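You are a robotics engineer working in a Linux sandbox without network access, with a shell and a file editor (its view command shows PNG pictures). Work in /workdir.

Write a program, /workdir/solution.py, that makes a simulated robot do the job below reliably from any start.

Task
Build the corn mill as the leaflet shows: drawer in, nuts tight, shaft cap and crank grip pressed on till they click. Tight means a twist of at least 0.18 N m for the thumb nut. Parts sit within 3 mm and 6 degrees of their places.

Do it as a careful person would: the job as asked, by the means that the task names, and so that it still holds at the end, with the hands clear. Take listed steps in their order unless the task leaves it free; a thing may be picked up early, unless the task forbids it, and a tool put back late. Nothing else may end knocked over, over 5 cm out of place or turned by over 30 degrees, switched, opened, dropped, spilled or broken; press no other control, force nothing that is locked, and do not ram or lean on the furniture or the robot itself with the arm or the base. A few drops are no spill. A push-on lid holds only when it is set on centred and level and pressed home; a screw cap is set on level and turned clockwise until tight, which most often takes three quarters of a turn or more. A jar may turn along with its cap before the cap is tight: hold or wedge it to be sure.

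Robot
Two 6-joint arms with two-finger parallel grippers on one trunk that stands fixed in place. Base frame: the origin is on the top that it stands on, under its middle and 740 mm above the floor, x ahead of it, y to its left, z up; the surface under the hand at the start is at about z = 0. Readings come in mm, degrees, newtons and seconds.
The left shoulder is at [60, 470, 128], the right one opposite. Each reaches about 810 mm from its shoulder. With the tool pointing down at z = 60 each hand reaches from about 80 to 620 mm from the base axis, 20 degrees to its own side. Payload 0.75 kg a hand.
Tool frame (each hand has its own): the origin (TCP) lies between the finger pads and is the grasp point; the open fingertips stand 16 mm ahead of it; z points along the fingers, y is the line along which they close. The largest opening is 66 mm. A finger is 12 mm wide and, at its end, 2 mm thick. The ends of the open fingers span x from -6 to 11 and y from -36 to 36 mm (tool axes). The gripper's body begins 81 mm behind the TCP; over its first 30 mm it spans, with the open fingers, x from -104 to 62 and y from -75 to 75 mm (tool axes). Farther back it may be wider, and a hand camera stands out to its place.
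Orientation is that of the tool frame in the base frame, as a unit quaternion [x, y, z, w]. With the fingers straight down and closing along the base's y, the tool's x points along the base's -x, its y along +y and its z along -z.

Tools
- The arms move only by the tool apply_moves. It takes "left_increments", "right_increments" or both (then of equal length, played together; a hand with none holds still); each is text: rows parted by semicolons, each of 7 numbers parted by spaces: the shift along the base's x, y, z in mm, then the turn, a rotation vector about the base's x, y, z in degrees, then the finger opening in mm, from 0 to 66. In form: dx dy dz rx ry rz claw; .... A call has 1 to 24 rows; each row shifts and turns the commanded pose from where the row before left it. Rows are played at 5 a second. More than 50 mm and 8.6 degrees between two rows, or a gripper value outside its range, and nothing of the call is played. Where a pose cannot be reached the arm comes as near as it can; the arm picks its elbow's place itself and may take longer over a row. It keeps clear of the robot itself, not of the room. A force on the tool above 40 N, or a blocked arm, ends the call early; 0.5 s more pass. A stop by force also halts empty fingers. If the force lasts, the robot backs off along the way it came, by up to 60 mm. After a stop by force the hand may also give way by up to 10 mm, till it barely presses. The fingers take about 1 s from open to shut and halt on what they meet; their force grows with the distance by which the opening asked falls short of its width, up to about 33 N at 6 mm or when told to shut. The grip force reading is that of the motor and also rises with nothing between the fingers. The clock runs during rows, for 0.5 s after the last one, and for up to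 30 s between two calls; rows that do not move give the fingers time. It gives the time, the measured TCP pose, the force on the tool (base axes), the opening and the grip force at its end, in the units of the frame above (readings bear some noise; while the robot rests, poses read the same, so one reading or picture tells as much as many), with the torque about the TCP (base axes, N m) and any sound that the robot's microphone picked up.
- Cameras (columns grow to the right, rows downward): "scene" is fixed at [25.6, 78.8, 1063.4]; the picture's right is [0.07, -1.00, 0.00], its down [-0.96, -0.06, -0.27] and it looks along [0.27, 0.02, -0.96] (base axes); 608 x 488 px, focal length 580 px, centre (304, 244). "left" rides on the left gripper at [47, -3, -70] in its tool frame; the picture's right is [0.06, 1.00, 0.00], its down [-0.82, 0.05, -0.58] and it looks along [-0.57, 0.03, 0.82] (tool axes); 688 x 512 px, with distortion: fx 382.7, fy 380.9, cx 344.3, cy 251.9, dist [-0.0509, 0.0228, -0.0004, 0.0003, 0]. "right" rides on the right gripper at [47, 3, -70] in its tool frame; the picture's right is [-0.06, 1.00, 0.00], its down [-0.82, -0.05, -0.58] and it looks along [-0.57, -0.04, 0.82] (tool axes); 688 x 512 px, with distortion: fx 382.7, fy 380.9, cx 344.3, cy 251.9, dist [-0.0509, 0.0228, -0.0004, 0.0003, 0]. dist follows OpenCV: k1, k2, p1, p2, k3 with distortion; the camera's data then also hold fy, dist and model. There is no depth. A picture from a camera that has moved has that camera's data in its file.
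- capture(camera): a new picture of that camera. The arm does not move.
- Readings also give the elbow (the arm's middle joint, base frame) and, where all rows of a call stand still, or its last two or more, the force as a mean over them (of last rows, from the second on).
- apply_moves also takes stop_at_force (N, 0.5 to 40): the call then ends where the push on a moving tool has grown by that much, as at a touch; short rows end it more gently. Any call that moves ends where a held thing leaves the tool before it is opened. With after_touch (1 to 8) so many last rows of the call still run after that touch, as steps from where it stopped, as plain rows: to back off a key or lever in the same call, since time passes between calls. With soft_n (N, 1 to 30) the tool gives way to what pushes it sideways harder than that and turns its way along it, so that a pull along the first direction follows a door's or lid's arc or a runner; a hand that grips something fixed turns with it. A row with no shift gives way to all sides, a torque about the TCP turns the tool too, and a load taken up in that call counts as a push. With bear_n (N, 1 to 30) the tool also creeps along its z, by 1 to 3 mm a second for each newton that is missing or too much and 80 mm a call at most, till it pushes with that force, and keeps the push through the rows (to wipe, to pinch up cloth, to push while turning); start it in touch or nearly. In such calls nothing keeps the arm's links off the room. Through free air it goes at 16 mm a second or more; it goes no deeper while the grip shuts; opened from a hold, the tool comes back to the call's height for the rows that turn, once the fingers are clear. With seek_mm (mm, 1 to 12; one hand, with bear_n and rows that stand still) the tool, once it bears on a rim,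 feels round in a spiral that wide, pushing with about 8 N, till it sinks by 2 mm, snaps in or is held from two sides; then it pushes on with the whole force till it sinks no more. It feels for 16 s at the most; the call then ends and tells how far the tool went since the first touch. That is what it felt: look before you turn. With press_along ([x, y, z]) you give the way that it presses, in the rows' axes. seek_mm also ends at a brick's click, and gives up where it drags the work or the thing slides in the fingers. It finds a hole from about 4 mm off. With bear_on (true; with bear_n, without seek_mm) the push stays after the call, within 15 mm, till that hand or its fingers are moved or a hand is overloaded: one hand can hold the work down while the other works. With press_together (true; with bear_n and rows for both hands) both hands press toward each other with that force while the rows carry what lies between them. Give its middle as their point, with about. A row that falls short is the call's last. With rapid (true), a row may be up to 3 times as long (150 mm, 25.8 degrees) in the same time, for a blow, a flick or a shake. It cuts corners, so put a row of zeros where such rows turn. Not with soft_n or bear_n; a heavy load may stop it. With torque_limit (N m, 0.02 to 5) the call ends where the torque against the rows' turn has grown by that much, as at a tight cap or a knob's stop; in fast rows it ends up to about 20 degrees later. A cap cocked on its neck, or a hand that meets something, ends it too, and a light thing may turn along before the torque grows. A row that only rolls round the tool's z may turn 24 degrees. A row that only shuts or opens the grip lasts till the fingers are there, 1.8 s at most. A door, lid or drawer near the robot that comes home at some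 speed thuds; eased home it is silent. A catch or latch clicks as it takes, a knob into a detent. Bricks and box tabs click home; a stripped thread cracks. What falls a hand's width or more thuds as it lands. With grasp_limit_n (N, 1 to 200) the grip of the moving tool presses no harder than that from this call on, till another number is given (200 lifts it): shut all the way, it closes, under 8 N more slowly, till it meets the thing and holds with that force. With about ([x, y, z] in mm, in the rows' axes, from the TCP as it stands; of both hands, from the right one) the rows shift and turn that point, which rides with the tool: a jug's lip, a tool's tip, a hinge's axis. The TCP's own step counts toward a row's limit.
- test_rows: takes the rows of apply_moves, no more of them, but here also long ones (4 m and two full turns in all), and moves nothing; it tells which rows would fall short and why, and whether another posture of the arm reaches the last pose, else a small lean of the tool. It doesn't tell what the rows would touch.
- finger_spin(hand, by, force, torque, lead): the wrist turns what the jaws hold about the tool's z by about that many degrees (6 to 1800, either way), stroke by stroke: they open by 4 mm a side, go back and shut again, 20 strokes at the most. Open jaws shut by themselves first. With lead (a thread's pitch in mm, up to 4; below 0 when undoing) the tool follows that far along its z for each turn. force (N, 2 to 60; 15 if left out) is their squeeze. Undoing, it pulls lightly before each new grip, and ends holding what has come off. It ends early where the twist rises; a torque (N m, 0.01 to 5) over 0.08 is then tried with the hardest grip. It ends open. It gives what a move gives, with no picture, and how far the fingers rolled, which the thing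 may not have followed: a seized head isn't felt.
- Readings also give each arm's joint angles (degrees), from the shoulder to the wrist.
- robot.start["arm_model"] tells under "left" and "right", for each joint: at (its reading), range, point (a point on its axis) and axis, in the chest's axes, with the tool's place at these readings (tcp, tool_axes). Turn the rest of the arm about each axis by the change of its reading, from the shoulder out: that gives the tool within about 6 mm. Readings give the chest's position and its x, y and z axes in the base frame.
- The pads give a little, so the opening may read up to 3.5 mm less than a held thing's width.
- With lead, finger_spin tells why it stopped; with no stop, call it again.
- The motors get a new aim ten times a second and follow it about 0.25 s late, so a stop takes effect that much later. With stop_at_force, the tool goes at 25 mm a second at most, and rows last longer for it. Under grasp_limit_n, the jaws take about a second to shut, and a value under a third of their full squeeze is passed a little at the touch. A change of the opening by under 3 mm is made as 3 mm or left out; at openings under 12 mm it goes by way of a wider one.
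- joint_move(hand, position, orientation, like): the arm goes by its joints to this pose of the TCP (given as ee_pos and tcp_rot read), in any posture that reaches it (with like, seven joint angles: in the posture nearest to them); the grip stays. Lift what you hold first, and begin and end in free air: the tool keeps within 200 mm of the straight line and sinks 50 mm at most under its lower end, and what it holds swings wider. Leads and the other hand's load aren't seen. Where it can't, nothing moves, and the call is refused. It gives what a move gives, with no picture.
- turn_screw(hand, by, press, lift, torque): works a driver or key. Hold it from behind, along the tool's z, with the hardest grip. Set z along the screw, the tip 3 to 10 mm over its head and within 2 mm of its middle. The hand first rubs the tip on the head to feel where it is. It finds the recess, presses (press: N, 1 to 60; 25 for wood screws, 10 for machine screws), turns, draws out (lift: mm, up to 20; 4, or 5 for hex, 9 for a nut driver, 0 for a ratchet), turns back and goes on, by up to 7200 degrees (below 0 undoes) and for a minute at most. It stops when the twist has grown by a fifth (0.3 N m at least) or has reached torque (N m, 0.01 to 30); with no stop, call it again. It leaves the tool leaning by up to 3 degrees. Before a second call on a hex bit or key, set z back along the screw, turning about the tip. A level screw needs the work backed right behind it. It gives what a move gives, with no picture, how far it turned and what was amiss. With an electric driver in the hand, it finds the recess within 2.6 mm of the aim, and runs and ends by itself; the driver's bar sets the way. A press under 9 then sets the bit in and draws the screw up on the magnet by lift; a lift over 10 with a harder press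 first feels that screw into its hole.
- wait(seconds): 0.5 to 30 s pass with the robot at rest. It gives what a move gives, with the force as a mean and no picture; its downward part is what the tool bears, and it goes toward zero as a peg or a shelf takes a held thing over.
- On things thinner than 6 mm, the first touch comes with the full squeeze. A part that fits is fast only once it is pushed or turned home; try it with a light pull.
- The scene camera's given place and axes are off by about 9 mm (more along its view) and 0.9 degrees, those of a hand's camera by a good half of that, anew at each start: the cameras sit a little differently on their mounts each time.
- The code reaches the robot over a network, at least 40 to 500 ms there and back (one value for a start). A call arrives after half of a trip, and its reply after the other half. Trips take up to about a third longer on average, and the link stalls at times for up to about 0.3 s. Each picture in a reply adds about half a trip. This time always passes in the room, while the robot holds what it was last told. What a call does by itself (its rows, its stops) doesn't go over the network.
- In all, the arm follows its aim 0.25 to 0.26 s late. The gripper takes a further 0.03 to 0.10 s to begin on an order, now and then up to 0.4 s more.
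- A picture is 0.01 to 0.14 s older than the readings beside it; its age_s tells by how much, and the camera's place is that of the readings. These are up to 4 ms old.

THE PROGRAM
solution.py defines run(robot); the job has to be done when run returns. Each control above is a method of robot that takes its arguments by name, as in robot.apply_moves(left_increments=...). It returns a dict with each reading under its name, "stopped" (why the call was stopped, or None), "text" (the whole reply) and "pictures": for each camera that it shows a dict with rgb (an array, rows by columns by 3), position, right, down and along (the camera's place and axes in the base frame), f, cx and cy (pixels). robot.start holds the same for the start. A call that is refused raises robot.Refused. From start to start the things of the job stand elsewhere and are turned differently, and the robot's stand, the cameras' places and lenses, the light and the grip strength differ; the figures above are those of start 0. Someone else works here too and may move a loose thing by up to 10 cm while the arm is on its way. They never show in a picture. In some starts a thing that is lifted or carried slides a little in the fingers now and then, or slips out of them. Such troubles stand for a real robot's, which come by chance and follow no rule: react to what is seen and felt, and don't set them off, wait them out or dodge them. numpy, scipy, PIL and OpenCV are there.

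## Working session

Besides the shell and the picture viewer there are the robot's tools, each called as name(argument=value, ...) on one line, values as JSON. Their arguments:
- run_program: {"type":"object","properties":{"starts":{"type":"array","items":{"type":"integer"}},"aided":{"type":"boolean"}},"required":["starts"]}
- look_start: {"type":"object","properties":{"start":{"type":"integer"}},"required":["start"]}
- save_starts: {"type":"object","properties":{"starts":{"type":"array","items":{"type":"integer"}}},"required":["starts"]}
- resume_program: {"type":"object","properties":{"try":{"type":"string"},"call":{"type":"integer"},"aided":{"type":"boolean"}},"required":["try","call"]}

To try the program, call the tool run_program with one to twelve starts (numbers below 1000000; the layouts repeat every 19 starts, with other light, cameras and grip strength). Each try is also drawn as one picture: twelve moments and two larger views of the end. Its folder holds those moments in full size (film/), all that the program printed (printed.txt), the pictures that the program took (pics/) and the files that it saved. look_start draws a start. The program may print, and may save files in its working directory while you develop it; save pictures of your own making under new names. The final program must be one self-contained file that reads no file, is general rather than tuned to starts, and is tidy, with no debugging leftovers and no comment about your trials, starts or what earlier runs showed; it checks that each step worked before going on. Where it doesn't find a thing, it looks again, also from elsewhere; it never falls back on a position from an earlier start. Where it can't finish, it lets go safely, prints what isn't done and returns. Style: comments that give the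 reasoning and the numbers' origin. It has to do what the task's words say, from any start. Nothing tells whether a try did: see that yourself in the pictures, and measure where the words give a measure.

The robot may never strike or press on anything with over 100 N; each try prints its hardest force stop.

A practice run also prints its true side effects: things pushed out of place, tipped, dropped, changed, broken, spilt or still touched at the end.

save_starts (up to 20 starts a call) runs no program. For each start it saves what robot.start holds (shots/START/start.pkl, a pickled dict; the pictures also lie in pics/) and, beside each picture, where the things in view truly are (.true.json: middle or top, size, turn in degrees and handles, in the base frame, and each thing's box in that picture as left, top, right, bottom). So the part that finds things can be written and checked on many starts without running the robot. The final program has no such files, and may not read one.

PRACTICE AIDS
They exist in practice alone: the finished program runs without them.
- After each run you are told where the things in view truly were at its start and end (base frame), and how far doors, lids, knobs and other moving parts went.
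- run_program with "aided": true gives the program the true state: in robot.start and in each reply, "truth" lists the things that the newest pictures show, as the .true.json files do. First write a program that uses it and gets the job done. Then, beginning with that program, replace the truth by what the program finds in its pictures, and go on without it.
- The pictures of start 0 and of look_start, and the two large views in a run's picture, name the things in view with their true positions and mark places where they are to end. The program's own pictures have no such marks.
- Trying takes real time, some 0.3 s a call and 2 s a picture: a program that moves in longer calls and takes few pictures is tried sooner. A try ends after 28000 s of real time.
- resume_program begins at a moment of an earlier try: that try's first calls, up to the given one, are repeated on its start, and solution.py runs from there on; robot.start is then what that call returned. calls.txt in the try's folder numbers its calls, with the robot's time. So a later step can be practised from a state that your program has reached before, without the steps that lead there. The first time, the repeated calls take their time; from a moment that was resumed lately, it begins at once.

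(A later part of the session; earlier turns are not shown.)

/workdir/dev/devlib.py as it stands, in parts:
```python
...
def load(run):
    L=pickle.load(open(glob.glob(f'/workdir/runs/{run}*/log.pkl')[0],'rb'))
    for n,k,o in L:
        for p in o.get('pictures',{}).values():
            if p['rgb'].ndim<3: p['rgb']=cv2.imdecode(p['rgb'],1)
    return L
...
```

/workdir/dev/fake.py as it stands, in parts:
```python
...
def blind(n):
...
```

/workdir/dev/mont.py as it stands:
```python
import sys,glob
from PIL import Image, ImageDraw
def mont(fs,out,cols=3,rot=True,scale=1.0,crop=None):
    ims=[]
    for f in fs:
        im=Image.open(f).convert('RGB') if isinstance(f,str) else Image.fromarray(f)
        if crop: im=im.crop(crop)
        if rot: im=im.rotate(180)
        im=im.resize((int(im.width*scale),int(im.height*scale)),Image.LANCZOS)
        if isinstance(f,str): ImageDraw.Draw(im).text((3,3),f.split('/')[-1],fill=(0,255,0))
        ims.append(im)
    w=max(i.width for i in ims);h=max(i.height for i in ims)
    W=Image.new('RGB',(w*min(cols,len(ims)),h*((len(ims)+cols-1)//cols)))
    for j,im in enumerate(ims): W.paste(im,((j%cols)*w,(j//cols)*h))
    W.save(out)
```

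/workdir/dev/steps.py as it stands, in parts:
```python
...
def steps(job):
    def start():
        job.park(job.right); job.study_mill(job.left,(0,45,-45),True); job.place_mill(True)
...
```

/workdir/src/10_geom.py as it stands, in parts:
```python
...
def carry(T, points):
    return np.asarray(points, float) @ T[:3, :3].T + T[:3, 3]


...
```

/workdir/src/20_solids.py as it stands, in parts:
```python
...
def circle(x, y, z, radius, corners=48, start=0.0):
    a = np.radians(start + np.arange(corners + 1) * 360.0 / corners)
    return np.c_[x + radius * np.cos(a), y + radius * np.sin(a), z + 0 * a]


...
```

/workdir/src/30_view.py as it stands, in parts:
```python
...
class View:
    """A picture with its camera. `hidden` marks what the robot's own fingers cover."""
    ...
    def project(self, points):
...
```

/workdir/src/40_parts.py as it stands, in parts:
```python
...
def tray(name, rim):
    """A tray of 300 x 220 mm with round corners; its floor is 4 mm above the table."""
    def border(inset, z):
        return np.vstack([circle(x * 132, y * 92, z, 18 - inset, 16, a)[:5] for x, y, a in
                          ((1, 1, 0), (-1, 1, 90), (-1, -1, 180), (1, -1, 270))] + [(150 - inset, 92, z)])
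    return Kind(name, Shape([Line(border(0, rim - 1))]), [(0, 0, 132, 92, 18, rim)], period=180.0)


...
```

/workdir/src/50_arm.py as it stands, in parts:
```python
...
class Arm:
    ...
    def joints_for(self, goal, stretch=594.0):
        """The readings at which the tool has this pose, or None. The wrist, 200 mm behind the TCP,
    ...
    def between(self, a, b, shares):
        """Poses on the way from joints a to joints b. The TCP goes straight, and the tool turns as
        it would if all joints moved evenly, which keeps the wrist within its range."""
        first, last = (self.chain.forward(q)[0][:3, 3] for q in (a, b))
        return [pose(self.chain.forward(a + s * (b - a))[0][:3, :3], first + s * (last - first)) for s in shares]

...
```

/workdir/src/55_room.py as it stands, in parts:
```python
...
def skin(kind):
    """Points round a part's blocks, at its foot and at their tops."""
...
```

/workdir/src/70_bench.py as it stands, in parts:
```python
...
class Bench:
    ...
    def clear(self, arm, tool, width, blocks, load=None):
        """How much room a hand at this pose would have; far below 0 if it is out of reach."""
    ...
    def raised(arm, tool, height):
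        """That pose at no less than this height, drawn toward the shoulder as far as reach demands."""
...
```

```bash
cd /workdir; cat runs/022_start2/notes.txt | cut -c1-170; ls runs/022_start2/pics | grep left.png | tail -4
```

```text
892 press [3.3 1.3 226.8] ord 215.93 [-0.2 -0.5 18.5] 17.10 crank [185.0, 213.0] y60 t2 t cap [207.0, 224.0] y-44 t1
894 press [3.1 1.5 226.2] ord 213.43 [0.0 0.6 20.8] 17.10 crank [185.0, 213.0] y60 t2 t cap [206.0, 223.0] y-44 t1
896 press [3.5 1.7 226.1] ord 210.93 [-0.2 1.0 23.4] 17.10 crank [185.0, 213.0] y60 t2 t cap [206.0, 223.0] y-44 t1
898 press [3.4 1.7 226.0] ord 208.43 [-0.2 -1.4 26.3] 17.10 crank [185.0, 213.0] y60 t2 t cap [206.0, 223.0] y-44 t1
900 press [3.4 1.6 225.2] ord 205.93 [0.0 -1.4 29.2] 17.10 crank [185.0, 213.0] y60 t2 t cap [206.0, 223.0] y-43 t1
902 press [3.7 1.8 223.4] ord 203.43 [0.8 -0.6 30.9] 17.10 crank [185.0, 213.0] y60 t2 t cap [206.0, 223.0] y-43 t1
904 press [4.0 2.0 222.2] ord 200.93 [-0.2 -1.4 29.0] 16.80 crank [185.0, 213.0] y61 t2 t cap [206.0, 223.0] y-43 t1
906 press [4.5 1.9 220.2] ord 198.43 [0.5 -0.3 31.5] 16.80 crank [188.0, 212.0] y61 t0 t cap [206.0, 223.0] y-43 t1
908 press [4.5 1.9 220.0] ord 195.93 [1.2 -0.8 37.9] 16.80 crank [188.0, 212.0] y61 t0 t cap [206.0, 223.0] y-43 t1
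912 free [1.7 0.5 242.3] ord 243.23 [-4.5 7.0 -5.8] 26.90 crank [185.0, 213.0] y62 t2 t cap [206.0, 223.0] y-42 t0
913 == STATE cap 913 t 1212.90
918 sight crank grip 0.77 69 [-0.3 -2.2 0.1 -0.0 0.0 -0.0]
928 held crank grip 0.56 43 28.30 [-0.9 -0.0 -0.2 0.0 -0.1 -0.0]
939 sight crank grip 0.71 60 [1.0 -1.7 -0.2 -0.0 0.0 -0.0]
954 mill 0.97 141 [-0.0 -0.4 0.0 -0.1 0.0 -0.1]
954 held crank grip 0.79 63 28.30 [-0.1 0.1 -0.1 -0.0 -0.2 0.0]
957 over [-0.4 0.3 -0.4 -0.1 0.1 0.0]
960 gate 13 -3.19 [-0.5 0.2 6.8 -0.1 0.2 -0.0] [-1.3 3.2 0.6]
964 seat -2.35 [-0.4 0.3 -2.4 -0.1 -0.1 -0.1] [5.5 -12.0 6.9]
965 held crank grip 0.79 61 28.30 [0.1 -0.0 -0.1 -0.0 0.2 -0.0]
965 seated at [-0.2 -0.4 -2.2 -0.0 -0.3 -0.2]
966 grip on [64.8 -38.0 228.8] ord 233.63 [5.5 -12.0 6.9] 28.30 crank [184.0, 213.0] y59 t3  grip [195.0, 232.0] y151 t0
966 == STATE grip on 966 t 1287.80
968 press [64.5 -38.5 228.3] ord 231.13 [4.7 -11.6 6.6] 28.30 crank [184.0, 213.0] y59 t3  grip [194.0, 232.0] y151 t1
970 press [64.5 -38.5 227.3] ord 228.63 [5.4 -11.4 7.4] 28.30 crank [184.0, 213.0] y60 t3  grip [193.0, 231.0] y151 t1
972 press [64.7 -38.6 226.9] ord 226.13 [4.9 -10.5 9.2] 28.30 crank [183.0, 214.0] y60 t4  grip [193.0, 230.0] y151 t1
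974 press [64.9 -38.9 226.3] ord 223.63 [4.9 -10.3 11.1] 28.30 crank [183.0, 214.0] y60 t4  grip [192.0, 230.0] y152 t1
976 press [64.8 -39.2 225.7] ord 221.13 [4.1 -9.7 13.2] 28.30 crank [182.0, 214.0] y59 t4  grip [192.0, 229.0] y152 t1
978 press [64.9 -39.3 225.2] ord 218.63 [3.2 -8.7 14.7] 28.30 crank [182.0, 214.0] y59 t5  grip [191.0, 229.0] y152 t1
980 press [64.6 -39.8 224.8] ord 216.13 [2.8 -9.0 16.3] 28.30 crank [181.0, 214.0] y59 t5  grip [191.0, 229.0] y152 t2
982 press [65.0 -39.9 224.1] ord 213.63 [2.3 -6.3 18.1] 28.30 crank [181.0, 214.0] y59 t5  grip [190.0, 228.0] y152 t2
984 press [66.0 -40.1 223.0] ord 211.13 [2.3 -7.3 18.3] 28.30 crank [180.0, 214.0] y59 t6  grip [188.0, 228.0] y152 t5
986 press [66.1 -40.2 222.7] ord 208.63 [2.3 -7.1 20.1] 28.30 crank [180.0, 215.0] y59 t6  grip [187.0, 228.0] y152 t6
990 free [64.8 -41.5 266.1] ord 267.31 [-3.6 11.8 -6.6] 39.50 crank [184.0, 213.0] y59 t3  grip [192.0, 231.0] y152 t3
992 TRUE meal drawer [-0.7 -17.6 38.0] [13.0, 62.0] yaw 0.00 tilt 0
992 TRUE burr shaft [0.1 -0.2 153.0] [90.0, 216.0] yaw -1.00 tilt 1
992 TRUE ring burr [-0.6 1.1 96.0] [76.0, 116.0] yaw 4.00 tilt 0
992 TRUE hopper [-0.6 1.1 118.0] [86.0, 150.0] yaw -75.00 tilt 0
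992 TRUE brass pillar [58.7 0.7 115.0] [76.0, 154.0] yaw -156.00 tilt 0
992 TRUE brass pillar [-58.1 -0.1 115.0] [76.0, 154.0] yaw 21.00 tilt 0
992 TRUE mill bridge [0.1 -0.2 160.0] [154.0, 166.0] yaw -90.00 tilt 0
992 TRUE shaft collar [0.1 -0.2 177.0] [166.0, 188.0] yaw 37.00 tilt 0
992 TRUE crank [32.9 -20.0 199.0] [184.0, 213.0] yaw 59.00 tilt 3
992 TRUE thumb nut [58.4 -0.2 174.0] [166.0, 182.0] yaw 173.00 tilt 0
992 TRUE thumb nut [-57.8 0.9 174.0] [166.0, 182.0] yaw -22.00 tilt 0
992 TRUE crank grip [68.4 -41.6 211.0] [192.0, 231.0] yaw 152.00 tilt 3
992 TRUE shaft cap [1.1 -0.4 215.0] [206.0, 223.0] yaw -45.00 tilt 1
1030_left.png
1041_left.png
1067_left.png
988_left.png
```

```bash
cd /workdir; cat > dev/sounds.py <<'E'
import sys,pickle,glob
for r in sys.argv[1:]:
  for f in sorted(glob.glob(f'/workdir/runs/{r}*/log.pkl')):
    L=pickle.load(open(f,'rb')); print(f)
    for i,(n,k,o) in enumerate(L[1:],1):
        t=[l for l in o.get('text','').splitlines() if not l.startswith(('left_','right_','chest','time_s','left joints','right joints')) and n!='capture']
        if t: print('  ',i,n,o['time_s'],' | '.join(t)[:200],[x for x in o if not x.startswith(('left','right','chest','time','text','pictures','stopped','truth'))])
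E
python3 dev/sounds.py 012 013 014 020 021 022
```

```text
/workdir/runs/012_start2/log.pkl
/workdir/runs/013_start2/log.pkl
/workdir/runs/014_start2/log.pkl
/workdir/runs/020_start2/log.pkl
/workdir/runs/021_start2/log.pkl
/workdir/runs/022_start2/log.pkl
   3 apply_moves 1201.1 heard: snap ['heard']
   93 apply_moves 1298.8 heard: snap ['heard']
```

View /workdir/runs/022_start2/film.png

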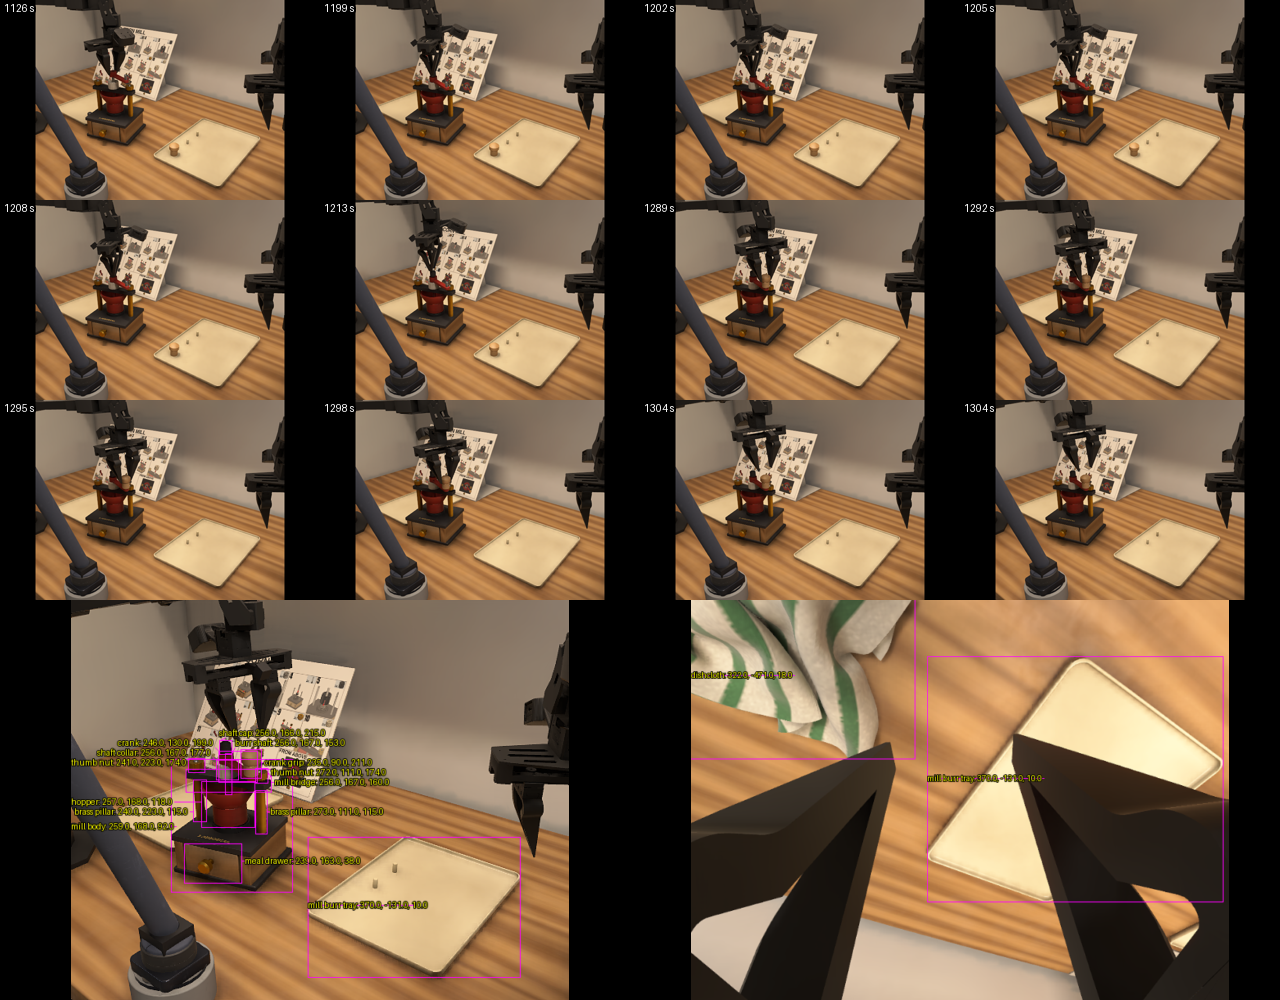

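```bash
cd /workdir
cat > /tmp/t.py <<'E'
import sys; sys.path.insert(0,'/workdir/dev')
from fake import *; from steps import steps
devlib.note=lambda *a,**k: None
for n in map(int,sys.argv[1:]):
    rb,job=blind(n); tr=job.travel; last={}
    def travel(arm,goal,claw=None,without=()):
        last.update(arm=arm,goal=goal,start=arm.tool); tr(arm,goal,claw,without)
    job.travel=travel
    try:
        for name,f in steps(job): f()
    except Trouble as e:
        arm=last['arm']; print(n,e,'start',last['start'][:3,3],'mill',job.mill.at, 'q',arm.q,arm.joints_for(last['goal']))
        blocks=job.blocks(); load=None if arm.held is None else carry(arm.hold, skin(arm.held.kind))
        for h in (200,290,350):
            ends=[job.raised(arm,T,h) for T in (last['start'],last['goal'])]
            if any(T is None for T in ends): print(h,'none',[T is None for T in ends]); continue
            a,b=(arm.joints_for(T,601.)+arm.errors[:6] for T in ends)
            print(h,[round(job.clear(arm,T,20,blocks,load)) for T in arm.between(a,b,np.linspace(0,1,14))])
E
python3 /tmp/t.py 3 14 15
```

```text
3 the left hand has no free way to [224. 196. 286.] start [292.77 453.53  86.25] mill [240.01 160.01   0.  ] q [  2.88   2.21 120.32   1.28  84.44 -87.6 ] [ 58.28 -24.34 106.99   1.36  70.37  87.06]
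200 [81, 78, 81, 88, 86, 70, 74, 61, 41, 32, 27, 3, 14, 38]
290 none [True, False]
350 none [True, False]
14 the left hand has no free way to [135.  -6.  46.] start [113.76  42.38 105.51] mill [129.99 140.01   0.  ] q [82.82 17.18 90.64  0.05 72.19 84.75] None
200 none [False, True]
290 none [False, True]
350 none [False, True]
15 the left hand has no free way to [158.  40.  46.] start [124.07  81.46 105.58] mill [112.5  179.77   0.  ] q [ 80.65  10.56 100.29  -0.    69.15  98.58] None
200 none [False, True]
290 none [False, True]
350 none [False, True]
```

```bash
cd /workdir; cat > /tmp/t.py <<'E'
import sys; sys.path.insert(0,'/workdir/dev')
from devlib import *
ims=[]
for n in (2,5,11,14,7,9):
    s=pickle.load(open(f'/workdir/shots/{n}/start.pkl','rb')); v=View(s['pictures']['scene']); im=v.rgb.astype('uint8').copy()
    for x,r,z in ((0,52,0),(0,52,40),(0,32,110),(-30,28,200),(-75,28,300)):
        cv2.polylines(im,[np.rint(v.project(circle(x,0,z,r))).astype(np.int32)],True,(0,255,0))
    for y in (470,-470):
        for r,z in ((105,0),(105,40),(70,170)): cv2.polylines(im,[np.rint(v.project(circle(60,y,z,r))).astype(np.int32)],True,(0,255,255))
    ims.append(im)
mont(ims,'/tmp/a.png',3,False,.75)
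E
python3 /tmp/t.py
```

```text
(no output)
```

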